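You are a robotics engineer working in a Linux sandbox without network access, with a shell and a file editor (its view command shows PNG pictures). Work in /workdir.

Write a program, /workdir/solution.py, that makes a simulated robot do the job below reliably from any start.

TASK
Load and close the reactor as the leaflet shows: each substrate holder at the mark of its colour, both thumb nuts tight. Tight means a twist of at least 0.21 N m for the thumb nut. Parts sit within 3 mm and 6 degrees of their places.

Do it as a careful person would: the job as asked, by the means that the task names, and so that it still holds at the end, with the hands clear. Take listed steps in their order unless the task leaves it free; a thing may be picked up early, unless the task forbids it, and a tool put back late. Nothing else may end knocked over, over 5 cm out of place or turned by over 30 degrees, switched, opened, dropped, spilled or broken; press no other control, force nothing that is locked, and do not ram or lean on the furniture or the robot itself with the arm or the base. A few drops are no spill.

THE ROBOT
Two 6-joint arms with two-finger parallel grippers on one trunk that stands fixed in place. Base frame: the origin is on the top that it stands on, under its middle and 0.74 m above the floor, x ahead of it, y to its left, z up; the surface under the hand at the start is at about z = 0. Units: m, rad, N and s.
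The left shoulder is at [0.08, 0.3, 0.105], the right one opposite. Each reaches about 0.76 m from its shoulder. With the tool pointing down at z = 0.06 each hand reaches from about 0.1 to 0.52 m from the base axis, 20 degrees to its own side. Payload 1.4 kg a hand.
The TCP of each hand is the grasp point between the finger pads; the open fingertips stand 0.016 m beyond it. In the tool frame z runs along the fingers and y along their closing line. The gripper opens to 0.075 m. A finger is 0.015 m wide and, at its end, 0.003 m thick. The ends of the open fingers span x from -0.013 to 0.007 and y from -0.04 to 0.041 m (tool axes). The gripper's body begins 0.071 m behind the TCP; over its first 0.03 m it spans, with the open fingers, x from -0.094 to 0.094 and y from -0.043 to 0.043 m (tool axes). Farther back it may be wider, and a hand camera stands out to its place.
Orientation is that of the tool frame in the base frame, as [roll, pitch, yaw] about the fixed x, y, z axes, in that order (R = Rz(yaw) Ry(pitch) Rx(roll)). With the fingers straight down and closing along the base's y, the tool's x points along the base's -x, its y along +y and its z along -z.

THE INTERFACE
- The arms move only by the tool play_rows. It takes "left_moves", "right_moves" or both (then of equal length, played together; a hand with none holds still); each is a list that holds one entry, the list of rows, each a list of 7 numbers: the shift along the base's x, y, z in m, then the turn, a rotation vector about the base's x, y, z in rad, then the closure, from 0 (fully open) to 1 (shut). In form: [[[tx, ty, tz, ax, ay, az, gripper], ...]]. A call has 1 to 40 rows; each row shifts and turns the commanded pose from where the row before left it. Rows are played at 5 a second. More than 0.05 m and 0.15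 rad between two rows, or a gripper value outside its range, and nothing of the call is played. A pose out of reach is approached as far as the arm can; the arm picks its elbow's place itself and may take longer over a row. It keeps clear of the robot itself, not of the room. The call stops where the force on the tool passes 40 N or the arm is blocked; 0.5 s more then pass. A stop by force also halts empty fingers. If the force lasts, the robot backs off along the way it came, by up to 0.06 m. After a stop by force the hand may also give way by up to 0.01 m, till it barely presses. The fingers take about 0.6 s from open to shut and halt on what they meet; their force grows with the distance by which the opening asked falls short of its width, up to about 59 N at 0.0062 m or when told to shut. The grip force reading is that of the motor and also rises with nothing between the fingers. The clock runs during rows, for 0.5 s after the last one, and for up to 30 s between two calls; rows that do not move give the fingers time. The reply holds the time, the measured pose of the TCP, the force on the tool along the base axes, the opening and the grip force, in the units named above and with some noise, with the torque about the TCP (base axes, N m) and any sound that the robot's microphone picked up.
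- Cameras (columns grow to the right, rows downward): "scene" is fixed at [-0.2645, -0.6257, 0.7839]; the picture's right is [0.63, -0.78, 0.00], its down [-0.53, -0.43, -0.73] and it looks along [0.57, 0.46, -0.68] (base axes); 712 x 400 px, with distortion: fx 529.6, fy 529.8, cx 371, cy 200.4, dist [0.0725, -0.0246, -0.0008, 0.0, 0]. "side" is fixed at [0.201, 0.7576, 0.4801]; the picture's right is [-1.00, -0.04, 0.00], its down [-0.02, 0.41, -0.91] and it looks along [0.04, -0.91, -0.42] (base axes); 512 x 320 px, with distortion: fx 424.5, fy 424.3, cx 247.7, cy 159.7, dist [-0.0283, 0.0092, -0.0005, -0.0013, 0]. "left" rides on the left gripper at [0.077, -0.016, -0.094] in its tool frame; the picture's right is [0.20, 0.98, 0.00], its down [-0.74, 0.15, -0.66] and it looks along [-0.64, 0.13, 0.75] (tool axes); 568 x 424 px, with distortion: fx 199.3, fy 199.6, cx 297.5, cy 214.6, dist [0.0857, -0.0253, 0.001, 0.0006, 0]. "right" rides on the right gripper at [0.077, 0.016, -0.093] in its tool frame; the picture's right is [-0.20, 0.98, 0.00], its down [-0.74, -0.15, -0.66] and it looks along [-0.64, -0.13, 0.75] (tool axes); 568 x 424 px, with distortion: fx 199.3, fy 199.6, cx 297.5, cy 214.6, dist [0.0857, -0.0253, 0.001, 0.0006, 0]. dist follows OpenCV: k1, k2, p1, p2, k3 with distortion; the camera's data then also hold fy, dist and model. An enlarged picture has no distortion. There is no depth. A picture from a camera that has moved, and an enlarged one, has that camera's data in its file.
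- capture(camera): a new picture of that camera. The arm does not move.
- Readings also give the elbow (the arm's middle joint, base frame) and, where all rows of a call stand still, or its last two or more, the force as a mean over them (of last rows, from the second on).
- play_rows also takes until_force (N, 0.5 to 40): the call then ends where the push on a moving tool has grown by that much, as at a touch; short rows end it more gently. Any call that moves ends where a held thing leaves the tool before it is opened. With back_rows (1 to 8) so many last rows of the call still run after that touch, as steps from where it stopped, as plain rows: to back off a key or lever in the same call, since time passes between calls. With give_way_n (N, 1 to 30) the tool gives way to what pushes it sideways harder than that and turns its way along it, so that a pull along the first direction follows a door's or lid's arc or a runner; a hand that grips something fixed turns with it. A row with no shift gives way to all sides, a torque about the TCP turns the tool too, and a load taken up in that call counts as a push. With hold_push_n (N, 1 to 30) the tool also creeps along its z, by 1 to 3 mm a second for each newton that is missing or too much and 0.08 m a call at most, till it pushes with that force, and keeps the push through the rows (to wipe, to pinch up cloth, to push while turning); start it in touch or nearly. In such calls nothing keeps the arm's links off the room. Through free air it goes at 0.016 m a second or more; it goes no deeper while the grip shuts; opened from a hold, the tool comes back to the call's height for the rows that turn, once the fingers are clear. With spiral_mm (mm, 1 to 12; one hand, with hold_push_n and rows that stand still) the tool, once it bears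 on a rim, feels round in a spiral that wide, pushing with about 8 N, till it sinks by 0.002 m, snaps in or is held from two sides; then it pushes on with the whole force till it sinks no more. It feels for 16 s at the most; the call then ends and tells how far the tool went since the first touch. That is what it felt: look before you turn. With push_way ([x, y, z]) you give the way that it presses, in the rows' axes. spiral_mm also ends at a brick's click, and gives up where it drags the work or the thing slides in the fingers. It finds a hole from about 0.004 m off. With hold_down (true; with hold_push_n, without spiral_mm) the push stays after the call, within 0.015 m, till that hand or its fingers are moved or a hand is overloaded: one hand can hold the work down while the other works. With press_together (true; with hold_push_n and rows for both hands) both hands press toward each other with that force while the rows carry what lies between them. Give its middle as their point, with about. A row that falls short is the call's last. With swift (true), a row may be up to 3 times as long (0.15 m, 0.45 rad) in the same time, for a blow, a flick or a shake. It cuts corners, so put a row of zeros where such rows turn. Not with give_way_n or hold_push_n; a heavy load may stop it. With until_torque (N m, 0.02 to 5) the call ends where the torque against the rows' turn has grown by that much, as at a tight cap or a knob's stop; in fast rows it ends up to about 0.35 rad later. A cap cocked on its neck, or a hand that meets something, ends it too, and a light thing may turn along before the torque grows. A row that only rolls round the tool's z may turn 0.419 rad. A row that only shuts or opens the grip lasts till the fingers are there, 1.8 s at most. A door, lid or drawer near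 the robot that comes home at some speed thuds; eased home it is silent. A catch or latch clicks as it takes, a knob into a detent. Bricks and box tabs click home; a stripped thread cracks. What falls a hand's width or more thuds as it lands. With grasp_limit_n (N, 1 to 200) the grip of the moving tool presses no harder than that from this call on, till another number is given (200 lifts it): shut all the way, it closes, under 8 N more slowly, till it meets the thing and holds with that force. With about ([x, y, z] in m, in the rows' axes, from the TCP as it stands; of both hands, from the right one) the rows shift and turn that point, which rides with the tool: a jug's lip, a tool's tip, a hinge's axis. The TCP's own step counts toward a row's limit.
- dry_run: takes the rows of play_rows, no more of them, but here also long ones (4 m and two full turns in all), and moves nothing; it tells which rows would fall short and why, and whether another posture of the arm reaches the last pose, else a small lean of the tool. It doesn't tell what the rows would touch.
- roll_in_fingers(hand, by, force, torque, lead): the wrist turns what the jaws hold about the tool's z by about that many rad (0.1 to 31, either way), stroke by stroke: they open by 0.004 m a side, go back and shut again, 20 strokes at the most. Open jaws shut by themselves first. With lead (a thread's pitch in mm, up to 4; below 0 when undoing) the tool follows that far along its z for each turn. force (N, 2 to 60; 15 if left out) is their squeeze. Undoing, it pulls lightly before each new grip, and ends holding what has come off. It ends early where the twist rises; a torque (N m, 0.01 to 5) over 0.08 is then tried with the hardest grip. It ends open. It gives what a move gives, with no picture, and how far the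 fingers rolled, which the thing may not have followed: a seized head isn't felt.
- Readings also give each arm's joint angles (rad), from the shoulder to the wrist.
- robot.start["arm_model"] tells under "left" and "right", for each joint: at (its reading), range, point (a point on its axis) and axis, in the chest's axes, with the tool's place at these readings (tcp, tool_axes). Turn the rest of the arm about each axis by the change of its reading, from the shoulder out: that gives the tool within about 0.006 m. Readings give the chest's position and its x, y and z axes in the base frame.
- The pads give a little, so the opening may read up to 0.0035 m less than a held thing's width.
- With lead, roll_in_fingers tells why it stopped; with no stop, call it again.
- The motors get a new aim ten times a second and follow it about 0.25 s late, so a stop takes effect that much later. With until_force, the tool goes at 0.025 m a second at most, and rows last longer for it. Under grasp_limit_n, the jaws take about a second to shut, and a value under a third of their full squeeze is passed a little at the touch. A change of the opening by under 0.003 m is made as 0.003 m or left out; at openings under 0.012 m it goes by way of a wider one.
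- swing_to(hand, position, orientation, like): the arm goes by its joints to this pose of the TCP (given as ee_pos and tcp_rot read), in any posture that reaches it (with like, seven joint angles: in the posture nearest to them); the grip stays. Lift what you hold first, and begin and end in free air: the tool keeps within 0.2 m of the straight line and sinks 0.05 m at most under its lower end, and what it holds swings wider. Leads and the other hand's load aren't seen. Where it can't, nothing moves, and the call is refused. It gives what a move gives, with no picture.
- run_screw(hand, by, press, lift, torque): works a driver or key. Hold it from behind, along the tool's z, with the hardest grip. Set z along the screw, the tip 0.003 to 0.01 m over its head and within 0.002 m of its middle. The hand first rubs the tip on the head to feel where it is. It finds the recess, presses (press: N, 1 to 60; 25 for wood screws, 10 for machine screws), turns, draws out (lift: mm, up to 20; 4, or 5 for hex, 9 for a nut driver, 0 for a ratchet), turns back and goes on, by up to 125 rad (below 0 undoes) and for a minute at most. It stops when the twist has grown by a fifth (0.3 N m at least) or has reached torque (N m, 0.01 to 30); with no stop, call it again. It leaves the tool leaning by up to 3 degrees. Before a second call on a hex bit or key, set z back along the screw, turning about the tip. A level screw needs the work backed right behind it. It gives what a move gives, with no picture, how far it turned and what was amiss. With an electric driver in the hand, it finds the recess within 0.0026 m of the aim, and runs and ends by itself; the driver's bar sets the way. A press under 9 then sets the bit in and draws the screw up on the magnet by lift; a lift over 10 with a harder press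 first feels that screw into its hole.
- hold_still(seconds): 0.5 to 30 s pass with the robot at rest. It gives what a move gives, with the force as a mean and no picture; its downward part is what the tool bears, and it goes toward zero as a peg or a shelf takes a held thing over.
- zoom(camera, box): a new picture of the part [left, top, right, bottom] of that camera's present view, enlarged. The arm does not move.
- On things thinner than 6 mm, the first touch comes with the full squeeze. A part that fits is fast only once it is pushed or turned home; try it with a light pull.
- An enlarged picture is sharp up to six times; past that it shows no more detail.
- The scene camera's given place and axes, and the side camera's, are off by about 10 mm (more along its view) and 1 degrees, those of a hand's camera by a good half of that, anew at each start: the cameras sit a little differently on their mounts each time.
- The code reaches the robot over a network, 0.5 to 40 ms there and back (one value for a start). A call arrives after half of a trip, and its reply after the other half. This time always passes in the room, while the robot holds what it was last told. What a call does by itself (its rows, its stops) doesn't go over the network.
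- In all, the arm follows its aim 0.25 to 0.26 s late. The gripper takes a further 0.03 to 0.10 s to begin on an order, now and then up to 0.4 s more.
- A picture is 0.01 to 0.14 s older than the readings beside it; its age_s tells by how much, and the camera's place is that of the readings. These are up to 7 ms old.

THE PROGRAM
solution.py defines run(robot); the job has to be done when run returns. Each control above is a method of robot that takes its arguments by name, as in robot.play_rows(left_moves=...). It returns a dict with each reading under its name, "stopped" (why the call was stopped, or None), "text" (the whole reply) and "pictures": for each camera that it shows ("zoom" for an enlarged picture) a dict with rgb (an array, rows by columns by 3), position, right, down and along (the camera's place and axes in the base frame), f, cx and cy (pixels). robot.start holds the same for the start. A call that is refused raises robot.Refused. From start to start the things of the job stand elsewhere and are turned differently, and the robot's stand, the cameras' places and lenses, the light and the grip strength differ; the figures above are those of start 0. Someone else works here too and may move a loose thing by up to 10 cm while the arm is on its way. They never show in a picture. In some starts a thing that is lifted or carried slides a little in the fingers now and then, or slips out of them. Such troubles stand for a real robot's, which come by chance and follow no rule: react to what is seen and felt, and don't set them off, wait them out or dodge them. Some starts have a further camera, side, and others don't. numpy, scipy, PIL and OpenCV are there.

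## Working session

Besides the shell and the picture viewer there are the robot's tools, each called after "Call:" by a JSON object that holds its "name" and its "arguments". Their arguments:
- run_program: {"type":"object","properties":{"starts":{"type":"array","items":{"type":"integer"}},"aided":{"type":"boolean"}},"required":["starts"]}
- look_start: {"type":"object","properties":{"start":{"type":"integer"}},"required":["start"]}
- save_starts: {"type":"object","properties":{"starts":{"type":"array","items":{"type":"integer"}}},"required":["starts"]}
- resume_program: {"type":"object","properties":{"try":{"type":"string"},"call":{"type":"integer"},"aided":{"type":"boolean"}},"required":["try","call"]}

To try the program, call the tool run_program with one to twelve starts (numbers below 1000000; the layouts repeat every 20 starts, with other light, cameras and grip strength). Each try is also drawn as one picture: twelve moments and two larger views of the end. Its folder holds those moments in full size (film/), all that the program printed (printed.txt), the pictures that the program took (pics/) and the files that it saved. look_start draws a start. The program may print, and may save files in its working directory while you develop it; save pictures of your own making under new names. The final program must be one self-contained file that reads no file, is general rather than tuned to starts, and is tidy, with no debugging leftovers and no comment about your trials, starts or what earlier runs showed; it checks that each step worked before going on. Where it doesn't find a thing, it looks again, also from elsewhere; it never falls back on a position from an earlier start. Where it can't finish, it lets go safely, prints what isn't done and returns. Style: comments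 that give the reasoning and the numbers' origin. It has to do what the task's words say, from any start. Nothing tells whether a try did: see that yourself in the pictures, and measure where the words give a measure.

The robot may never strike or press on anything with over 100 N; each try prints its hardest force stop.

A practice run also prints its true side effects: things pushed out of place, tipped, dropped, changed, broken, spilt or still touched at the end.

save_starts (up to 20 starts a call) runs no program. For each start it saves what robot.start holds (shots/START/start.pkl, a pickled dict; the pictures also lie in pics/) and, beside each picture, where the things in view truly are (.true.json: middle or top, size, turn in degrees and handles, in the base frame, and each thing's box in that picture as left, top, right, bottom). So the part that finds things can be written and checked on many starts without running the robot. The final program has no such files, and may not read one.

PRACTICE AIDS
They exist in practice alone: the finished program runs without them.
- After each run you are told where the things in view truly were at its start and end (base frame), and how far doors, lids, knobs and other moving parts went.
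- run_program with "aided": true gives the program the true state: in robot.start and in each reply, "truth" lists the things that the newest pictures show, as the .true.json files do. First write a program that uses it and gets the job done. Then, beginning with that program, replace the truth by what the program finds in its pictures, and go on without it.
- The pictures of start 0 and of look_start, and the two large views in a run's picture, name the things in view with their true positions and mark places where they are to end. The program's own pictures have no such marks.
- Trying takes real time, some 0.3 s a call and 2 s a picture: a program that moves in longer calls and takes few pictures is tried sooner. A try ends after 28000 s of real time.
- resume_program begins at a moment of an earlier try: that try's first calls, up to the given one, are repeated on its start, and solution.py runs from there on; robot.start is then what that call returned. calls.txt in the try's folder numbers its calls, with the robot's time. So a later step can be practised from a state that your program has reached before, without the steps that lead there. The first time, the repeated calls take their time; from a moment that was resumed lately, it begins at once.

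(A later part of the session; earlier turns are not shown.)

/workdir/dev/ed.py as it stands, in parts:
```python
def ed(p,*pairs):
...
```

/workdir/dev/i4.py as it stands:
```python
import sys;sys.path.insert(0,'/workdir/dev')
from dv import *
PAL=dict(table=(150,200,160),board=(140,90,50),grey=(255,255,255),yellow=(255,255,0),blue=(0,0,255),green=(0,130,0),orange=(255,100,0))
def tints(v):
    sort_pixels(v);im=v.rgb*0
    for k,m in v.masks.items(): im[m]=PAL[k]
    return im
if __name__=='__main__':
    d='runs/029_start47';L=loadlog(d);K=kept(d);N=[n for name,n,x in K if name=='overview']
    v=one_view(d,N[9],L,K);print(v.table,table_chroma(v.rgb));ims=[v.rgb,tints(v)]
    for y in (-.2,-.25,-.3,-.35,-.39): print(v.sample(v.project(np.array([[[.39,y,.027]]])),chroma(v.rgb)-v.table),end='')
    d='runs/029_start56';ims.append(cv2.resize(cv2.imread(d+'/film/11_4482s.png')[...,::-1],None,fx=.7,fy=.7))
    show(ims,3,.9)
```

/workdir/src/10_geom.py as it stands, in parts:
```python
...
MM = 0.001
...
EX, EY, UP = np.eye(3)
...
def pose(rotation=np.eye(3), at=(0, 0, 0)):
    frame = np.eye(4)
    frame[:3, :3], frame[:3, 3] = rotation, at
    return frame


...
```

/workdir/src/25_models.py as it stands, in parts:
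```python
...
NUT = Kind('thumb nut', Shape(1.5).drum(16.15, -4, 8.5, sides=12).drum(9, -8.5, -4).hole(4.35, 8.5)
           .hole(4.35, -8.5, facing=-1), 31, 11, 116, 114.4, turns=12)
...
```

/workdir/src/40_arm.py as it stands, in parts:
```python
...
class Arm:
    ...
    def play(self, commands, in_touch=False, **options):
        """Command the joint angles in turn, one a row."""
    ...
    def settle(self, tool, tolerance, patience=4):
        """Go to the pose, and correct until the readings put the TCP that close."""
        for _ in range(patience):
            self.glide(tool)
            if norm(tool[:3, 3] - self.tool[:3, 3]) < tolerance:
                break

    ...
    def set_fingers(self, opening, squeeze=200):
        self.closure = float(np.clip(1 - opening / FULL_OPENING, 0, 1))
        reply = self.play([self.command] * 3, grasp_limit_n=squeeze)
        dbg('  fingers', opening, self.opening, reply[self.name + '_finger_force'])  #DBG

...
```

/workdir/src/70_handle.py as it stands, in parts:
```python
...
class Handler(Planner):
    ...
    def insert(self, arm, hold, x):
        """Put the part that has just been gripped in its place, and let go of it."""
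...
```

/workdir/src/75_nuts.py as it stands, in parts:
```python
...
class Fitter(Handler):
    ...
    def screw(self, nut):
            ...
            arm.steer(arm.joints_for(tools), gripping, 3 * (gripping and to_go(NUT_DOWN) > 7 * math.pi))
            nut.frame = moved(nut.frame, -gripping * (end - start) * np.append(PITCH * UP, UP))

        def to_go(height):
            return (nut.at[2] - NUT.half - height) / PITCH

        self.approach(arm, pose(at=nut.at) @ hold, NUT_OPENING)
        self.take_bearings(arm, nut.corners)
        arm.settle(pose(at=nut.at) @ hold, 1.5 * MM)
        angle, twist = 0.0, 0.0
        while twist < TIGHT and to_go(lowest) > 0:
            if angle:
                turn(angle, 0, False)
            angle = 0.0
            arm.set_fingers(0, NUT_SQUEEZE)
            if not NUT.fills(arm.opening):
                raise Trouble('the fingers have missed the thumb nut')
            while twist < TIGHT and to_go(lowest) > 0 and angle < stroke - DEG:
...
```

```bash
cd /workdir && cat src/68_plan.py src/30_fit.py; cat build.sh
```

```text
# ---------------------------------------------------------------------------------------------
# Planning how to hold a part
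# ---------------------------------------------------------------------------------------------

ROOM_TO_PICK = 16 * MM  # by how much the fingers stand wider than the part
ROOM_TO_LET_GO = 7 * MM
LEANS = np.arange(-115, 116, 5) * DEG
REGRIP = 4.0  # the cost of setting a part down and taking it anew


def grasp(kind, lean, middle=0.0):
    """The tool's pose in a part's frame, leant about the fingers' closing line. The part's axis
    runs through the middle (tool x) of the pads' stretch that touches it. That stretch lies at the
    part's end, for between a holder's ends there is glass."""
    tool = pose(rot(EY * (math.pi + lean))) @ pose(at=(-middle, 0, max(kind.bite / 2, 5 * MM) - FINGERTIP))
    _, back, front, _, _ = FINGER[-1]
    lowest = apply(tool, [(back * MM, 0, FINGERTIP), (front * MM, 0, FINGERTIP)])[:, 2].min()
    return shifted(tool, UP * (kind.half - kind.bite - lowest))


def around(frame, kind):
    """The frames that a part could as well have."""
    return np.vstack([frame @ end @ turns_about(2, np.zeros(3), kind.turns) for end in kind.ends])


def awkwardness(room, tools, opening, stroke=0.015, thinning=1):
    """The cost of each tool pose: infinite where the hand does not fit, or cannot rise by stroke."""
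    arm, costs = room.arm, np.full(tools.shape[:-2], math.inf)
    downward = tools[..., 2, 2] < -0.3
    tools = tools[downward]
    joints, raised = arm.joints_for(tools), arm.joints_for(pose(at=UP * stroke) @ tools)
    spare = np.minimum(arm.linkage.spare(joints), arm.linkage.spare(raised))
    wide, gap = np.zeros((2, len(tools)))
    good = (spare > 0.06) & (np.abs(joints[:, 5]) < arm.linkage.range[5, 1] - 0.27)  # room for a twist
    wide[good] = room.arm_gap(joints[good], with_fingers=False)
    good = wide > 4 * MM
    skin = hand_shape(opening).skin[::thinning]
    margins = np.clip(-0.1 * skin[:, 2], 0, 5 * MM)  # only the fingertips are guided by sight
    good[good] = room.gap(spread(tools[good], skin), margins, horizon=2 * MM) > 0.8 * MM
    # Raised a little, the fingertips are clear of what the part stands on, and the gap that is
    # left is the one to its neighbours.
    gap[good] = room.gap(spread(tools[good], skin) + 10 * MM * UP, horizon=12 * MM)
    cost = (5 * MM / np.maximum(gap, MM)) ** 3 + (6 * MM / np.maximum(wide, MM)) ** 2 + (0.06 / spare) ** 2
    cost += (np.maximum(1.15 - raised[:, 2], 0) / 0.15) ** 2  # a stretched arm is clumsy and feels forces poorly
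    cost += 2 * (1 + tools[:, 2, 2]) + 8 * tools[:, 2, 1] ** 2  # best from above, closing level
    costs[downward] = np.where(gap > 2.5 * MM, cost, math.inf)
    return costs


def seating_costs(room, kind, seat, holds):
    """The tool poses with which each hold could put the part home, and their costs."""
    tools = around(shifted(seat, 4 * MM * UP), kind) @ holds[..., None, :, :]
    costs = awkwardness(room, tools, kind.width + ROOM_TO_LET_GO, kind.entry - kind.seat + 2 * MM)
    if kind is NUT:  # it is turned on by one notch before it is let go
        costs = np.maximum(costs, np.roll(costs, 1, axis=-1))
    return tools, costs + (np.arccos(np.clip(-tools[..., 2, 2], -1, 1)) / (16 * DEG)) ** 2


def settling_angle(kind, frame):
    """How far from the frame a part may be tilted when it is let go: under half of what topples it."""
    topples = math.atan2(kind.width / 2, kind.half)
    return 0.45 * (topples if abs(frame[2, 2]) > 0.5 else math.pi / 2 - topples) * (kind is not BAR) + 0.01


class Planner(Store):
    def seat(self, kind, x):
        """A part's frame when it is home, x along the block."""
        return self.block.frame @ pose(at=(x, 0, kind.seat + kind.half))

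    def free_places(self, part, footprint, count):
        """Level places with room for the footprint, well apart; those on the way to the block first."""
        points = GRID[(np.abs(GRID[..., 0] - 0.33) < 0.16) & (np.abs(GRID[..., 1]) < 0.5)]
        cloud, covered = self.room(self.arms[0], [part]).tree.data, points + footprint[:, None]
        room = cKDTree(cloud[cloud[:, 2] > BOARD_TOP + MM, :2]).query(covered[..., :2])[0].min(0)
        levels = np.array([self.levels(each) for each in covered])
        detour = sum(np.linalg.norm(points - body.at, axis=1) for body in (part, self.block))
        merit = (1 + np.minimum(room, 0.055) - 0.1 * detour) * (np.ptp(levels, axis=0) == 0) * (room > 9 * MM)
        places = []
        while merit.any() and len(places) < count:
            places.append(points[merit.argmax()] + levels[0, merit.argmax()] * UP)
            merit[np.linalg.norm(points - places[-1], axis=1) < 0.08] = 0
        return places

    def stopovers(self, part):
        """For each way to set the part down at a free place, the frames that it could as well have."""
        kind, ways, size = part.kind, [], part.shape.corners.max(0)
        headings = [rot(UP * angle) for angle in np.arange(0, 360, 30) * DEG]
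        if kind is BAR:
            footprint = np.array(list(itertools.product(np.linspace(-1, 1, 13), (-1, 1), [0]))) * (size + 5 * MM)
            return [around(pose(turn, place + kind.half * UP), kind)
                    for turn in headings[:6] for place in self.free_places(part, footprint @ turn.T, 5)]
        for place in self.free_places(part, disc(np.zeros(3), norm(size) + 5 * MM), 9):
            ways.append(around(pose(at=place + kind.half * UP), kind)[::len(kind.turns) // 12])
            ways += [pose(turn @ rot(EY * math.pi / 2), place + kind.width / 2 * UP)
                     @ turns_about(2, np.zeros(3), np.array([0, math.pi])) for turn in headings]
        return ways

    def plan(self, part, x):
        """The next move toward having the part home at x: the arm, its hold on the part, its opening,
        and where to set the part down, or None if it can go straight in. A part that lies on its side
        or its head, or that the fitting arm cannot reach, needs one to three such stopovers."""
        kind, rooms = part.kind, [self.room(arm, [part], alone=True) for arm in self.arms]
        holds = np.array([[end @ grasp(kind, lean) for lean in LEANS] for end in (np.eye(4), FLIP)])
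        opening = kind.width + ROOM_TO_PICK
        # Costs are tabled by arm, by the end that is held, and by lean.
        tools = around(part.frame, kind) @ holds[:, :, None]
        picks, tight = (np.array([awkwardness(room, tools, kind.width + play) for room in rooms])
                        for play in (ROOM_TO_PICK, ROOM_TO_LET_GO))
        narrow = tight + 1.5 * REGRIP < picks
        picks[narrow] = tight[narrow] + 1.5 * REGRIP
        for failed in self.failed_picks:
            picks += REGRIP * np.exp(-(((tools - failed) / [0.6, 0.6, 0.6, 0.02]) ** 2).sum((-1, -2)))
        home = np.array([seating_costs(room, kind, self.seat(kind, x), holds)[1].min(-1) for room in rooms])
        onward, ways = home[None], [None]
        if (picks.min(-1) + home).min() > picks.min() + home.min() + REGRIP:
            ways += self.stopovers(part)
            takes = np.array([[awkwardness(room, frames @ holds[:, :, None], opening, thinning=3).min(-1)
                               for room in rooms] for frames in ways[1:]]).reshape(-1, *home.shape)
            # Setting a part down tilted needs the tool pose of a neighbouring lean.
            tilts = np.abs(LEANS - LEANS[:, None]) / np.reshape(
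                [settling_angle(kind, frames[0]) for frames in ways[1:]], (-1, 1, 1, 1, 1))
            puts = (takes[..., None, :] + np.where(tilts > 1, math.inf, 2 * tilts ** 2)).min(-1)
            for _ in range(3):
                later = (takes + onward.min(0)).min((1, 2, 3), keepdims=True)
                onward = np.vstack([home[None], puts + REGRIP + later])
        totals = picks + onward.min(0)[..., None]
        side, end, lean, turn = np.unravel_index(totals.argmin(), totals.shape)
        if totals.min() == math.inf:
            raise Trouble(f'there is no way to take the {part.name} to its place')
        way = ways[onward[:, side, end, lean].argmin()]
        dbg('plan', part.name, self.arms[side].name, 'cost', totals.min(), 'end', end, 'lean', LEANS[lean] / DEG, None if way is None else (way[0][:3, 3], way[0][:3, 2]))  #DBG
        self.last_plan = totals.min(), end, LEANS[lean] / DEG  #DBG
        opening = kind.width + ROOM_TO_LET_GO if narrow[side, end, lean, turn] else opening
        return self.arms[side], inverse(part.frame) @ tools[end, lean, turn], opening, None if way is None else way[0]

    def landing(self, arm, frame):
        """The best tool pose for setting the held part down at the frame, as it is held now."""
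        kind, most = arm.held.kind, settling_angle(arm.held.kind, frame)
        tilts = np.linspace(-1.3, 1.3, 11) * most  # the part may have pivoted since the plan was made
        frames = around(frame, kind) @ np.array([pose(rot(arm.grip[1, :3] * tilt)) for tilt in tilts])[:, None]
        lowest = spread(frames, kind.shape.corners)[..., 2].min(-1)
        frames[..., 2, 3] += apply(frame, kind.shape.corners)[:, 2].min() - lowest
        tools = frames @ inverse(arm.grip)
        costs = awkwardness(self.room(arm), pose(at=2 * MM * UP) @ tools, kind.width + ROOM_TO_PICK)
        costs += 2 * (tilts[:, None] / most) ** 2
        if costs.min() == math.inf:
            raise Trouble(f'the {arm.held.name} cannot be set down as it is held')
        return tools.reshape(-1, 4, 4)[costs.argmin()]


# ---------------------------------------------------------------------------------------------
# Fitting shapes to the edges in pictures
# ---------------------------------------------------------------------------------------------

class Body:
    """A shape at a pose in the base frame."""

    def __init__(self, shape, frame):
        self.shape, self.frame = shape, frame

    @property
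    def at(self):
        return self.frame[:3, 3]

    @property
    def axis(self):
        return self.frame[:3, 2]

    @property
    def corners(self):
        return apply(self.frame, self.shape.corners)

    @property
    def dots(self):
        """Some sixty points spread over the surface."""
        skin = self.shape.skin
        return apply(self.frame, skin[np.linspace(0, len(skin) - 1, 61).astype(int)])

    def is_buried(self, others):
        """Whether it lies deeper in one of the others than an error of height could explain."""
        return any((solid.distance(apply(inverse(body.frame), self.dots + 8 * MM * UP)) < -2 * MM).mean() > 0.1
                   for body in others for solid in body.shape.solids)

    def hides(self, eye, points, grow):
        back = inverse(self.frame)
        eye, points = apply(back, eye), apply(back, points)
        hidden = np.zeros(len(points), bool)
        for solid in self.shape.solids:
            hidden |= solid.hides(eye, points, grow)
        return hidden

    def edges_in(self, view, others=()):
        """Points, directions (both in the body's axes) and weights of the edges in view."""
        edges = self.shape.edges
        sight = unit(apply(inverse(self.frame), view.at) - edges[:, :3])
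        first, second = (sight * edges[:, 6:9]).sum(1), (sight * edges[:, 9:12]).sum(1)
        # A crease next to a face that is seen edge-on can't be told from the outline.
        weights = np.where(first * second < 0, 1.0, edges[:, 12] * (np.minimum(first, second) > 0.1))
        if self.shape.mouth is not None:  # the floor of a well shows only through its mouth
            radius, floor, mouth = self.shape.mouth
            passing = edges[:, :2] + sight[:, :2] * (mouth - floor) / np.maximum(sight[:, 2:], 1e-3)
            weights[np.isclose(edges[:, 2], floor) & (np.linalg.norm(passing, axis=1) > radius - MM)] = 0
        edges, weights = edges[weights > 0], weights[weights > 0]
        points = apply(self.frame, edges[:, :3])
        shown = view.contains(points)
        for body in [self] * (len(self.shape.solids) > 1) + [other for other in others if other is not self]:
            grow = -0.15 * MM if body is self else 0.7 * MM
            shown[shown] = ~body.hides(view.at, points[shown], grow)
        return edges[shown, :3], edges[shown, 3:6], weights[shown]


class Part(Body):
    def __init__(self, kind, frame, colour=None):
        super().__init__(kind.shape, frame)
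        self.kind, self.colour = kind, colour
        self.place = None  # along the block, once it has been put in
        self.taken_from = frame

    @property
    def name(self):
        return f'{self.colour} {self.kind.name}' if self.colour else self.kind.name


def joined(bodies):
    """The bodies as one, with the frame of the first."""
    shape = Shape(bodies[0].shape.spacing)
    for body in bodies:
        into = inverse(bodies[0].frame) @ body.frame
        edges = body.shape.edges.copy()
        edges[:, :12] = (edges[:, :12].reshape(-1, 4, 3) @ into[:3, :3].T).reshape(-1, 12)
        edges[:, :3] += into[:3, 3]
        shape.edges = np.vstack([shape.edges, edges])
        shape.solids += [Solid(apply(into, solid.corners)) for solid in body.shape.solids]
    return Body(shape, bodies[0].frame)


class View:
    """A picture without distortion; frame holds its right, down and along axes and its place."""

    def __init__(self, picture, frame):
        self.rgb = picture['rgb']
        self.focal = picture['f']
        self.centre = np.array([picture['cx'], picture['cy']]) - 0.5  # given from the pixels' corner
        self.size = np.array(self.rgb.shape[1::-1])
        self.frame = frame
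        # A lens blurs light, not grey levels: only in light does an edge keep its place.
        self.light = cv2.GaussianBlur(self.rgb.astype(np.float32) ** 2, (0, 0), 0.8)

    @property
    def at(self):
        return self.frame[:3, 3]

    def project(self, points):
        local = (points - self.at) @ self.frame[:3, :3]
        return self.focal * local[..., :2] / np.maximum(local[..., 2:], MM) + self.centre

    def rays(self, pixels):
        flat = (np.asarray(pixels) - self.centre) / self.focal
        return unit(flat @ self.frame[:3, :2].T + self.frame[:3, 2])

    def on_level(self, pixels, height):
        rays = self.rays(pixels)
        return self.at + rays * (height - self.at[2]) / np.minimum(rays[..., 2:], -1e-3)

    def contains(self, points, border=4):
        pixels = self.project(points)
        return ((pixels > border) & (pixels < self.size - 1 - border)).all(-1)

    def pixels_per_metre(self, point):
        return self.focal / max((point - self.at) @ self.frame[:3, 2], 0.03)

    def sample(self, pixels, image=None):
        return cv2.remap(self.light if image is None else image, pixels.astype(np.float32), None,
                         cv2.INTER_LINEAR, borderMode=cv2.BORDER_REPLICATE)

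    def edge_normals(self, points, directions):
        """Pixels of edge points, the edges' normals in the picture, and by how many pixels each
        edge moves across itself per metre that its point moves."""
        pixels = self.project(points)
        along = unit(self.project(points + 1e-4 * directions) - pixels)
        normals = along[:, ::-1] * [1, -1]
        depth = (points - self.at) @ self.frame[:3, 2]
        rate = np.c_[self.focal * normals, -((pixels - self.centre) * normals).sum(1)]
        return pixels, normals, rate @ self.frame[:3, :3].T / depth[:, None]

    def nearest_edges(self, pixels, normals, reach):
        """Offset of the likeliest edge along each normal, and how distinct it is (0 to 1)."""
        steps = np.arange(-math.ceil(reach) - 2, math.ceil(reach) + 3)
        line = pixels[:, None] + steps[:, None] * normals[:, None]
        aside = 1.5 * (normals[:, ::-1] * [1, -1])[:, None]
        left, middle, right = (self.sample(line + k * aside) for k in (-1, 0, 1))
        profile = (left + middle + right) / 3
        across = np.linalg.norm(profile[:, 2:] - profile[:, :-2], axis=2) / 2
        lengthwise = np.linalg.norm(right - left, axis=2)[:, 2:-2] / 3
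        before, here, after = across[:, :-2], across[:, 1:-1], across[:, 2:]
        # Grain gives slopes of about 1 grey level a pixel; an edge that runs askew counts less.
        slope = (here - 1.5 * lengthwise) / (2 * np.sqrt(profile[:, 2:-2].mean(2) + 25))
        slope = np.maximum(slope - 0.7, 0) * ((here >= before) & (here > after))
        distinct = slope / (slope + 3)
        best = (distinct * np.exp(-0.7 * (steps[2:-2] / reach) ** 2)).argmax(1)
        pick = np.arange(len(pixels)), best
        bend = np.minimum(before[pick] - 2 * here[pick] + after[pick], -1e-6)
        fine = np.clip(0.5 * (before[pick] - after[pick]) / bend, -0.5, 0.5)
        return steps[2:-2][best] + fine, distinct[pick]


def leeway(shift, turn, axes=np.eye(3)):
    """Inverse covariance of a pose from its spreads (one number, or one for each of the axes)."""
    both = np.kron(np.eye(2), axes)
    return both @ np.diag(np.concatenate([np.ones(3) * shift, np.ones(3) * turn]) ** -2.0) @ both.T


def fit(views, bodies, free, reaches, others=()):
    """Move the views and bodies in free ({thing: leeway}) until the bodies' edges lie on those
    in the pictures. Edges are sought within each of the reaches (m) in turn.
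    Returns the covariance of each pose that was moved."""
    slot = {thing: slice(6 * i, 6 * i + 6) for i, thing in enumerate(free)}
    expected = {thing: thing.frame for thing in free}
    scene = list(bodies) + list(others)
    for reach in reaches:
        matches = []
        for view, body in itertools.product(views, bodies):
            points, directions, weights = body.edges_in(view, scene)
            if len(points) < 6:
                continue
            pixels, normals, _ = view.edge_normals(apply(body.frame, points),
                                                   directions @ body.frame[:3, :3].T)
            width = np.clip(reach * view.pixels_per_metre(body.at), 1.5, 60)
            offsets, distinct = view.nearest_edges(pixels, normals, width)
            matches.append((view, body, points, directions, pixels + offsets[:, None] * normals,
                            weights * distinct, width))
        for tighten in (1.0, 0.5, 0.3):
            matrix, vector = np.zeros((6 * len(free),) * 2), np.zeros(6 * len(free))
            for thing, weight in free.items():
                matrix[slot[thing], slot[thing]] = weight
                vector[slot[thing]] = weight @ step_between(thing.frame, expected[thing])
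            for view, body, points, directions, found, weights, width in matches:
                points = apply(body.frame, points)
                pixels, normals, rate = view.edge_normals(points, directions @ body.frame[:3, :3].T)
                misses = ((found - pixels) * normals).sum(1)
                rows = np.zeros((len(points), len(vector)))
                for thing, sign in ((body, 1), (view, -1)):
                    if thing in slot:
                        rows[:, slot[thing]] = sign * np.c_[rate, np.cross(points - thing.at, rate)]
                # Neighbouring points share their errors, so each counts as good to 1.5 pixels only.
                trust = weights / (1 + (misses / (tighten * width)) ** 2) ** 2 / max(1.5, width / 3) ** 2
                matrix += rows.T @ (rows * trust[:, None])
                vector += rows.T @ (misses * trust)
            step = np.linalg.solve(matrix, vector)
            for thing in free:
                thing.frame = moved(thing.frame, step[slot[thing]])
    covariance = np.linalg.inv(matrix)
    return {thing: covariance[slot[thing], slot[thing]] for thing in free}


def support(view, body, others=(), within=0.6 * MM):
    """The share of the body's visible edges that the picture bears out, and their length (mm)."""
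    points, directions, weights = body.edges_in(view, others)
    if len(points) < 6:
        return 0.0, 0
    pixels, normals, _ = view.edge_normals(apply(body.frame, points), directions @ body.frame[:3, :3].T)
    width = max(1.2, within * view.pixels_per_metre(body.at))
    offsets, distinct = view.nearest_edges(pixels, normals, width)
    borne_out = np.minimum(2.5 * distinct, 1) * (np.abs(offsets) < width)
    return float(borne_out @ weights / weights.sum()), weights.sum() * body.shape.spacing


#!/bin/bash
# ./build.sh final | ./build.sh [extra files appended after src]
cd /workdir
if [ "$1" = final ]; then cat src/*.py | grep -v '#DBG$' > solution.py; else cat src/*.py "$@" > solution.py; fi
python -m py_compile solution.py && wc -l solution.py
```

```bash
cd /workdir; cat dev/t.sh; cat dev/j1.py; W=260 dev/t.sh 030_start70 1088 1112
```

```text
#!/bin/bash
# t.sh RUN_startS from to [pattern]
awk -v a=$2 -v b=$3 '{n=substr($1,2)+0} n>=a && n<=b' /workdir/runs/$1/dbg.txt | grep -E "${4:-plan|TROUBLE|found|gone|inspected|pick|gripped|SEAT}" | sed 's/; the commanded pose is now the measured one//g; s/work>advance>//; s/  */ /g; s/array//g; s/\.[0-9][0-9]\?\([] ]\)/&/g' | cut -c1-${W:-170}
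import sys;sys.path.insert(0,'/workdir/dev')
from dv import *
d=sys.argv[1];L=loadlog(d);h=sys.argv[2]
for n in range(int(sys.argv[3]),int(sys.argv[4])+1):
    _,name,kw,r,t=L[n]
    if name!='play_rows': continue
    print(n,np.array(r[h+'_joint angles'])[[0,1,3,4,5,6]],r[h+'_ee_pos'],r[h+'_contact_force'],r[h+'_width'],(r['stopped']or'')[:50])
    if h+'_moves' in kw and str(n) in sys.argv[5:]: print((np.array(kw[h+'_moves'][0])[:,:6]*1e3).round(0).astype(int))
[1092 1925s] SEAT thumb nut 0.9605 -0.2298 [ 0.26 -0.7 -6.03 5.28 2.01 -93.48]
[1103 1946s] TROUBLE the fingers have missed the thumb nut tighten>screw
```

```bash
cd /workdir && python dev/j1.py runs/030_start70 right 1093 1110 2>&1 | cut -c1-220
```

```text
1093 [ 0.23  0.37  1.18  1.47  1.52 -1.91] [0.4603, -0.2393, 0.1799] [-0.6, 0.4, 0.6] 0.0462 
1094 [ 0.23  0.37  1.18  1.47  1.52 -1.91] [0.4603, -0.2393, 0.1799] [-0.1, -0.1, 0.7] 0.0462 
1095 [ 0.23  0.37  1.18  1.47  1.52 -1.91] [0.4603, -0.2394, 0.1798] [0.2, 0.1, 0.4] 0.0462 
1096 [ 0.23  0.37  1.18  1.47  1.52 -1.91] [0.4602, -0.2394, 0.1797] [-0.2, 0.0, 0.3] 0.0462 
1099 [ 0.23  0.42  1.23  1.43  1.51 -1.91] [0.4621, -0.2393, 0.1441] [0.0, -0.6, 2.5] 0.0462 
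1100 [ 0.22  0.43  1.23  1.44  1.5  -1.92] [0.4613, -0.2394, 0.1431] [-3.1, 0.9, 5.8] 0.046 
1101 [ 0.23  0.43  1.23  1.44  1.5  -1.92] [0.4613, -0.2393, 0.1429] [-2.3, 0.1, 7.5] 0.046 
1102 [ 0.22  0.43  1.23  1.44  1.5  -1.92] [0.4609, -0.2393, 0.1427] [0.8, 0.2, 9.3] 0.046 
1103 [ 0.22  0.43  1.22  1.48  1.51 -1.91] [0.4534, -0.2436, 0.1422] [-1.4, 0.5, 8.0] 0.0 
1104 [ 0.22  0.43  1.22  1.48  1.51 -1.91] [0.4534, -0.2436, 0.1421] [-2.4, 1.3, 9.6] 0.0 
1105 [ 0.22  0.43  1.22  1.48  1.51 -1.91] [0.4523, -0.2438, 0.1428] [1.0, 0.3, 7.1] 0.0 
1106 [ 0.22  0.43  1.23  1.51  1.52 -1.91] [0.4462, -0.2473, 0.1432] [2.7, 0.2, 7.7] 0.03 
1107 [ 0.23  0.39  1.22  1.52  1.53 -1.9 ] [0.4415, -0.2484, 0.1577] [0.3, -0.2, 1.4] 0.03 
1108 [-0.11  0.2   1.27  1.5   1.45 -1.43] [0.4017, -0.3605, 0.2062] [2.6, 0.0, 1.6] 0.0746 
1109 [-0.11  0.2   1.27  1.5   1.45 -1.43] [0.4017, -0.3605, 0.2061] [3.2, -0.7, 2.1] 0.0746 
1110 [-0.11  0.2   1.27  1.5   1.45 -1.43] [0.4017, -0.3605, 0.2061] [2.7, 0.1, 2.1] 0.0746 
```

```bash
cd /workdir && W=230 dev/t.sh 030_start70 1085 1125 "." | head -60; cat dev/ov.py
```

```text
[1085 1916s] steer 3 left [ -3.83 -9.47 0.8 -4.49 -7.43 -25.43] [0.94 0.93 0.75] trim [ 3. 22. -11. -1. -14. 31.] F [-0.3 0.4 1.6] [ 0.03 -0.07 -0.01]
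[1085 1916s] TQ -1 [-0. 0. 2.] 296 37 117.1
[1086 1918s] steer 3 left [ -8.92 -13.12 2.94 -10.67 -5.02 9.71] [ 0.74 -0.34 0.84] trim [ 3. 22. -11. -1. -14. 31.] F [-1.1 0.3 -0.1] [-0.15 -0.04 0.32]
[1086 1918s] TQ 32 [-1. 0. -0.] 288 45 117.1
[1087 1920s] steer 2 left [-11.48 -4.57 -2.66 -8.48 -4.39 29.01] [ 0.98 -0.41 0.7 ] trim [ 3. 22. -11. -1. -14. 31.] F [-0.2 -1.8 -0.4] [0.2 0.21 0.46]
[1087 1920s] TQ 46 [-0. -2. -0.] 288 48 117.1
[1088 1921s] steer 2 left [-12.61 -14.42 4.83 -16.25 -3.02 28.68] [ 1.02 -0.89 0.52] trim [ 3. 22. -11. -1. -14. 31.] F [-2.1 -2. -0.6] [0.09 0.11 0.51]
[1088 1921s] TQ 51 [-2. -2. -1.] 292 51 117.1
[1089 1923s] fingers 0.046 0.0462 0
[1090 1925s] steer 6 left [ 0.18 -13.67 0.08 0.34 -3.94 -12.34] [-0.67 -0.09 2.05] trim [ 2. 12. -11. -6. -17. 5.] F [-1.3 -0.2 -2.8] [ 0.02 -0.05 0. ]
[1092 1925s] bearings right 0.7156 [-1.82 -0.63 0.95 12.01 4.8 -4.46]
[1092 1925s] SEAT thumb nut 0.9605 -0.2298 [ 0.26 -0.7 -6.03 5.28 2.01 -93.48]
[1092 1925s] ARC right 230 5
[1093 1932s] waiting [ 0.11 25.74 -12.76 22.46 -26.85 8.47]
[1094 1933s] waiting [ 0.11 25.74 -12.76 22.46 -26.85 8.47]
[1095 1934s] waiting [ 0.11 25.74 -12.76 22.46 -26.85 8.47]
[1098 1935s] bearings right 0.7095 [-1.13 -0.34 0.4 -1.08 9.12 -1.59]
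[1099 1938s] steer 9 left [-2.17 26.25 6.58 24.52 -6.5 -5.67] [ -6.04 -1.08 -12.01] trim [ 2. 30. -13. 12. -21. 1.] F [ 0. -0.6 2.5] [-0.04 0.1 -0.02]
[1100 1940s] steer 4 left [-0.17 22.25 9.58 15.52 -3.5 4.33] [ -5.05 -0.69 -11.08] trim [ 2. 40. -6. 22. -24. 4.] F [-3.1 0.9 5.8] [-0.03 0.11 -0.03]
[1101 1942s] steer 4 left [-2.17 20.25 9.58 15.52 -3.5 4.33] [ -5.01 -1.49 -10.33] trim [ 2. 40. 1. 33. -26. 7.] F [-2.3 0.1 7.5] [ 0.01 0.21 -0.04]
[1102 1944s] steer 3 left [-0.17 20.25 9.58 14.52 -1.5 2.33] [ -4.75 -0.94 -10.25] trim [ 2. 40. 8. 40. -27. 9.] F [0.8 0.2 9.3] [-0.04 0.22 -0.01]
[1103 1946s] fingers 0 0 4.1
[1103 1946s] TROUBLE the fingers have missed the thumb nut tighten>screw
[1104 1948s] steer 2 left [-2. -4. -5. 2. 4. 2.] [-0.88 0.54 1.9 ] trim [-2. -2. 10. -1. -3. -9.] F [-0.7 -1.2 -0.1] [-0.01 0.01 0. ]
[1105 1950s] steer 2 left [-1. 0. 0. -6. -2. -2.] [ 1.48 0.31 -0.01] trim [ 2. 40. 8. 40. -27. 9.] F [1. 0.3 7.1] [-0.02 -0.06 0.02]
[1106 1951s] fingers 0.03 0.03 0.1
[1107 1953s] steer 5 left [ 0.79 -26.59 -22.11 -11.37 4.38 -5.01] [ 5.19 0.84 15.56] trim [ 3. 21. -8. 26. -24. 5.] F [ 0.3 -0.2 1.4] [ 0.05 0.04 -0.01]
[1108 1956s] waiting [ 1.66 -17.16 8.36 -11.63 -26.01 12.11]
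[1109 1957s] waiting [ 1.66 -17.16 8.36 -11.63 -26.01 12.11]
[1110 1958s] waiting [ 1.66 -17.16 8.36 -11.63 -26.01 12.11]
[1112 1958s] block share 0.7599
[1114 1958s] bearings right 0.7021 [ -1.43 -1.97 0.66 -12.1 -1.24 -7.89]
[1114 1958s] SEAT thumb nut 0.9635 -0.7707 [ 0.4 -0.2 -6.19 5.75 3.9 -44.32]
[1114 1958s] ARC right 230 5
[1117 1964s] bearings right 0.6758 [ -0.97 -0.39 1.78 -14.17 6.99 4.01]
[1118 1968s] steer 9 left [ 4.26 5.86 -6.2 0.08 4.45 0.57] [ 1.31 1.23 -0.43] trim [ 7. 16. -20. 13. -16. 2.] F [-0.5 0.2 -0.8] [ 0.05 -0.03 -0.06]
[1119 1970s] steer 3 left [-1.74 1.86 -4.2 1.08 -2.55 -1.43] [ 0.7 -0.08 0.3 ] trim [ 6. 17. -22. 13. -18. 2.] F [-1.2 0. -0.8] [-0.02 -0.02 0.01]
[1120 1972s] fingers 0 0.0308 30.5
[1121 1974s] steer 3 left [-0.46 -3.1 4.33 -9.15 -0.31 2.81] [1.11 0.11 0.06] trim [ 6. 17. -22. 13. -18. 2.] F [2.7 0.5 2.3] [-0.01 0.08 0.03]
[1121 1974s] TQ 3 [3. 0. 2.] 308 8 117.5
[1122 1976s] steer 3 left [ 0.36 -3.53 3.91 -12.11 -1.37 12.62] [1.38 0.69 0.28] trim [ 6. 17. -22. 13. -18. 2.] F [-3. -0.6 0.1] [0.03 0.06 0.06]
[1122 1976s] TQ 6 [-3. -1. 0.] 308 16 117.4
[1123 1977s] steer 3 left [ -0.27 -4.69 6.89 -13.68 -0.76 13.99] [ 1.13 0.37 -0.03] trim [ 6. 17. -22. 13. -18. 2.] F [-0.3 -0.9 0.6] [0.02 0.18 0.07]
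[1123 1977s] TQ 7 [-0. -1. 1.] 308 24 117.4
[1124 1979s] steer 3 left [ -1.28 -14.86 17.69 -22.75 -1.54 10.94] [1.05 0.11 1. ] trim [ 6. 17. -22. 13. -18. 2.] F [-4.1 0.1 -0.1] [-0.1 -0.29 0.07]
[1124 1979s] TQ 7 [-4. 0. -0.] 308 32 117.4
[1125 1981s] steer 3 left [ -0.6 -21.31 30.71 -33.26 -2.79 9.51] [0.88 0.61 0.15] trim [ 6. 17. -22. 13. -18. 2.] F [-1. -0.6 0. ] [-0.05 -0.24 0.1 ]
[1125 1981s] TQ 10 [-1. -1. 0.] 308 40 117.3
"""ov.py cols scale run:call ... : the nearest kept view at or after each call (o = overview only, t = tints too)"""
import sys;sys.path.insert(0,'/workdir/dev')
from dv import *
from i4 import tints
ims=[];C={}
for a in sys.argv[3:]:
    d,n=a.split(':');d='/workdir/runs/'+d;fl=n.lstrip('0123456789');n=int(n[:len(n)-len(fl)])
    if d not in C: C[d]=loadlog(d),kept(d)
    L,K=C[d];m=min(k for name,k,x in K if name==('overview' if 'o' in fl else 'view') and k>=n);v=one_view(d,m,L,K);print(m,end=' ')
    ims.append(v.rgb)
    if 't' in fl: ims.append(tints(v))
show(ims,int(sys.argv[1]),float(sys.argv[2]))
```

```bash
cd /workdir && python dev/ov.py 2 1 030_start70:1097 030_start70:1098 030_start70:1116 030_start70:1117; python dev/j1.py runs/030_start70 right 1090 1093 1093 | cut -c1-200;  python dev/j1.py runs/030_start70 right 1115 1120 | cut -c1-200
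```

```text
1097 1098 1116 1117 1090 [ 0.69 -0.14  1.84  1.5   1.77 -1.04] [0.256, -0.2278, 0.1671] [-1.3, -0.2, -2.8] 0.0462 
1093 [ 0.23  0.37  1.18  1.47  1.52 -1.91] [0.4603, -0.2393, 0.1799] [-0.6, 0.4, 0.6] 0.0462 
[[  5   7   6  37 -36 -11]
 [ 13  16  16  89 -78 -17]
 [ 27   4   7  15   3  70]
 [ 28   2   7  14  -4  71]
 [ 29  -1   6  13 -10  71]
 [ 29  -3   5  11 -16  72]
 [ 29  -6   5   8 -21  72]
 [ 29  -9   4   5 -27  72]
 [ 28 -12   3   1 -32  72]
 [ -7  -6 -30 -10 110 -23]
 [ -7  -4 -19  -7  74 -20]
 [ -3  -1  -6  -2  25  -7]
 [  0   0   0   0   0   0]]
1115 [ 0.23  0.34  1.21  1.5   1.5  -1.89] [0.4449, -0.242, 0.1773] [-2.0, -0.5, -1.8] 0.0456 
1118 [ 0.23  0.45  1.23  1.46  1.51 -1.91] [0.4544, -0.2389, 0.1339] [-0.5, 0.2, -0.8] 0.0456 
1119 [ 0.24  0.45  1.23  1.46  1.51 -1.91] [0.4549, -0.2378, 0.1332] [-1.2, 0.0, -0.8] 0.0456 
1120 [ 0.24  0.45  1.23  1.47  1.51 -1.91] [0.4544, -0.2383, 0.1332] [-1.8, -0.8, 0.2] 0.0308 
```

View /workdir/pics/m.png

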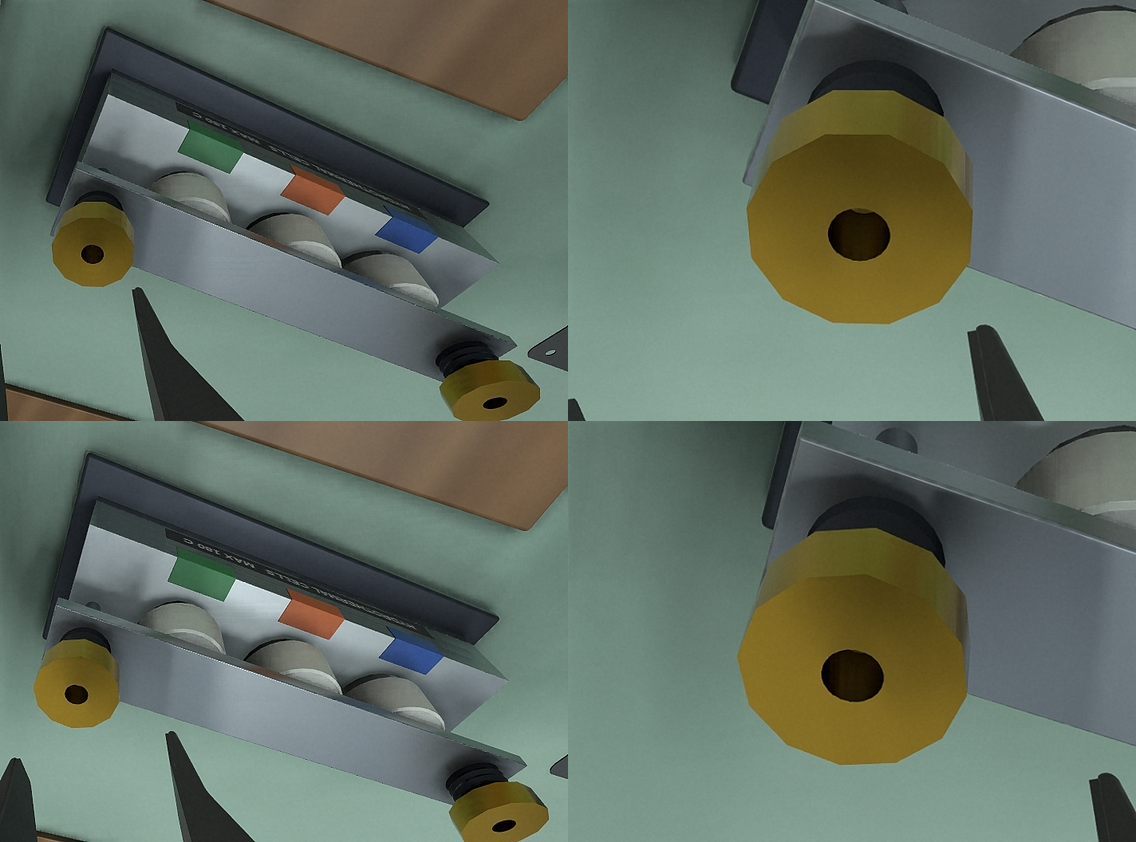

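```bash
cd /workdir && cat > /tmp/e.py <<'EOF'
import sys;sys.path.insert(0,'/workdir/dev')
from ed import ed
ed('src/75_nuts.py',
"""        arm.settle(pose(at=nut.at) @ hold, 1.5 * MM)
""","""        arm.settle(pose(at=nut.at + UP * (NUT.bite + 5 * MM)) @ hold, 2.5 * MM)
        arm.settle(pose(at=nut.at) @ hold, 1.5 * MM)
""")
ed('src/40_arm.py',
"reply = self.play([self.command] * 3, grasp_limit_n=squeeze)","reply = self.play([self.command] * 3, in_touch=True, grasp_limit_n=squeeze)")
EOF
python /tmp/e.py && ./build.sh; cat dev/k1.py; cat dev/smoke.py; (time timeout 500 python dev/k1.py 030_start62:530:730 030_start68:0:140) 2>&1 | tail -40
```

```text
2354 solution.py
"""bar finder on recorded overviews: k1.py run:from:to ..."""
import sys;sys.path.insert(0,'/workdir/dev')
from dv import *
def one(a):
    d,lo,hi=a.split(':');d='runs/'+d;L=loadlog(d);K=kept(d);S=[n for name,n,x in K if name=='state'];o=[]
    for n in [n for name,n,x in K if name=='overview' and int(lo)<=n<=int(hi)]:
        w=world(d,max(i for i,m in enumerate(S) if m<=n));v=sort_pixels(one_view(d,n,L,K));t0=time.time()
        known=[b for b in w.bodies(w.boards) if getattr(b,'kind',None) is not BAR]
        G=bar_guesses(v,known);b=G and likeliest(v,G,.1,known);T=[t for m in range(n-3,n+1) for t in L[m][3].get('truth') or [] if t['name']=='clamp bar'];seen=''
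        if T:
            tb=Part(BAR,pose(rot(UP*T[-1]['yaw']*DEG),T[-1]['centre']));seen='*'*int(v.contains(tb.corners).all() and not v.hand.hides(v.at,tb.corners,0).any())
        o.append(f'{n}{seen}:{v.guesses[0][0] if v.guesses else 0:.2f}'+(f' {b.support:.2f} {(b.at*1e3).round().astype(int)} t{angle_between(b.axis,UP)/DEG:.0f}' if b else ''))
    return f'{a} {time.time()-t0:.1f}s '+' | '.join(o)
if __name__=='__main__': print('\n'.join(multiprocessing.Pool(2).map(one,sys.argv[1:],1)))
"""flow test with a purely kinematic robot and blind vision"""
import sys;sys.path.insert(0,'/workdir/dev')
import dv;from dv import *
d=sys.argv[1];w=world(d,cls=Job);w.surveyed=True
class R:
    class Refused(Exception): pass
    def __init__(s): s.start=w.robot.start;s.last={};s.T={a.name:a.linkage.forward(a.command) for a in w.arms};s.t=0;s.n=0
    def play_rows(s,**kw):
        a=[a for a in w.arms if a.name+'_moves' in kw][0];h=a.name;q=a.joints
        for r in kw[h+'_moves'][0]:
            assert norm(r[:3])<=.05 and norm(r[3:6])<=.15;s.T[h]=moved(s.T[h],np.array(r[:6]));s.t+=.2;c=a.linkage.backward(s.T[h]);q=np.clip(q,c-a.DRAG,c+a.DRAG)
        s.t+=.5;s.n+=1;k=(w.undone()or[(NUT,)])[0][0]
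        if a.held and w.in_work:
            F=a.tool_at(q)@a.grip;S=w.seat(k,w.in_work[1])
            if norm((F-S)[:2,3])<.03 and F[2,3]<S[2,3]: q=a.joints_for(shifted(a.tool_at(q),(S-F)[:3,3]))
        tq=.5*(bool(w.in_work) and w.in_work[0].kind is NUT and w.in_work[0].at[2]<.1171)
        return {h+'_joint angles':np.insert(q,2,0),h+'_width':max(.075*(1-r[6]),k.width-.001),h+'_contact_force':[0]*3,h+'_moment':[0,0,tq],h+'_finger_force':0,'stopped':None,'text':''}
    def zoom(s,**kw): s.n+=1;return {'pictures':{'zoom':dict(rgb=np.full((42,56,3),128,np.uint8),f=20,cx=28,cy=21)}}
rb=w.robot=R()
for a in w.arms: a.robot=rb
dv.support=lambda *a,**k:(1.,100);dv.fit=lambda v,b,f,*a:{t:np.eye(6) for t in f};w.inspect=lambda p:None;w.search=lambda:None;w.check_block=lambda:w.arms[1]
dv._dbg_file[0]=open('/tmp/smoke.txt','w');dv.keep=lambda *a:None
if __name__=="__main__":
    try: w.work()
    except Hopeless as e: print(e)
    w.finish();print(rb.t,rb.n)
030_start62:530:730 1.2s 538*:0.88 0.80 [321  70   6] t3 | 553*:0.75 0.87 [322  69   7] t3 | 595:0.72 | 611*:0.89 0.98 [319  65   2] t4 | 630:0.93 | 649:0.35 | 651:0.57 | 657:0.39 | 660:0.50 | 666:0.47 | 668:0.57 | 679:0.33 | 692:0.25 | 699*:0.48 | 710*:0.39 | 714:0.56 | 718*:0.75 0.95 [319  67   4] t1
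030_start68:0:140 1.1s 67:0.38 | 77:0.59 | 83:0.47 | 88:0.45 | 95:0.26 | 104:0.19 | 118:0.88 | 126:0.59 | 129:0.81 0.74 [ 400 -331   24] t1 | 133*:0.94 0.99 [ 400 -330   24] t4 | 137:0.55 | 140:0.48

real	0m29.290s
user	0m40.554s
sys	0m1.428s
```

```bash
cd /workdir && grep -h "TROUBLE" runs/029_*/dbg.txt runs/030_*/dbg.txt | grep -i "left the tool" | sed 's/; the commanded pose is now the measured one//' | cut -c1-200; (time timeout 550 python dev/smoke.py runs/028_start31) 2>&1 | tail -12
```

```text
[286 494s] TROUBLE the left arm stopped: stopped in row 40 (left hand): the held thing left the tool work>advance>move_part>set_down>go_to_first>follow>play
[310 544s] TROUBLE the right arm stopped: stopped in row 7 (right hand): the held thing left the tool work>advance>move_part>set_down>go_to_first>follow>play
[521 792s] TROUBLE the right arm stopped: stopped in row 27 (right hand): the held thing left the tool work>advance>move_part>insert>bring>go_to_first>follow>play
[1027 1780s] TROUBLE the right arm stopped: stopped in row 5 (right hand): the held thing left the tool work>advance>tighten>screw>turn>steer>play
[148 245s] TROUBLE the left arm stopped: stopped in row 6 (left hand): the held thing left the tool work>advance>move_part>insert>bring>go_to_first>follow>play
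[250 399s] TROUBLE the left arm stopped: stopped in row 9 (left hand): the held thing left the tool work>advance>move_part>set_down>go_to_first>follow>play
[602 970s] TROUBLE the left arm stopped: stopped in row 7 (left hand): the held thing left the tool work>advance>move_part>insert>bring>rise>glide>steer>play
[846 1348s] TROUBLE the right arm stopped: stopped in row 5 (right hand): the held thing left the tool work>advance>move_part>set_down>go_to_first>follow>play
[898 1565s] TROUBLE the right arm stopped: stopped in row 7 (right hand): the held thing left the tool work>advance>move_part>insert>bring>go_to_first>follow>play
[1060 1872s] TROUBLE the right arm stopped: stopped in row 5 (right hand): the held thing left the tool work>advance>tighten>screw>turn>steer>play
[942 1578s] TROUBLE the right arm stopped: stopped in row 5 (right hand): the held thing left the tool work>advance>move_part>screw>turn>steer>play
[1081 1846s] TROUBLE the right arm stopped: stopped in row 5 (right hand): the held thing left the tool work>advance>tighten>screw>turn>steer>play
[728 1067s] TROUBLE the right arm stopped: stopped in row 5 (right hand): the held thing left the tool work>advance>move_part>insert>bring>go_to_first>follow>play
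The reactor is loaded and closed.
1057.300000000084 720

real	2m3.839s
user	2m2.235s
sys	0m1.557s
```

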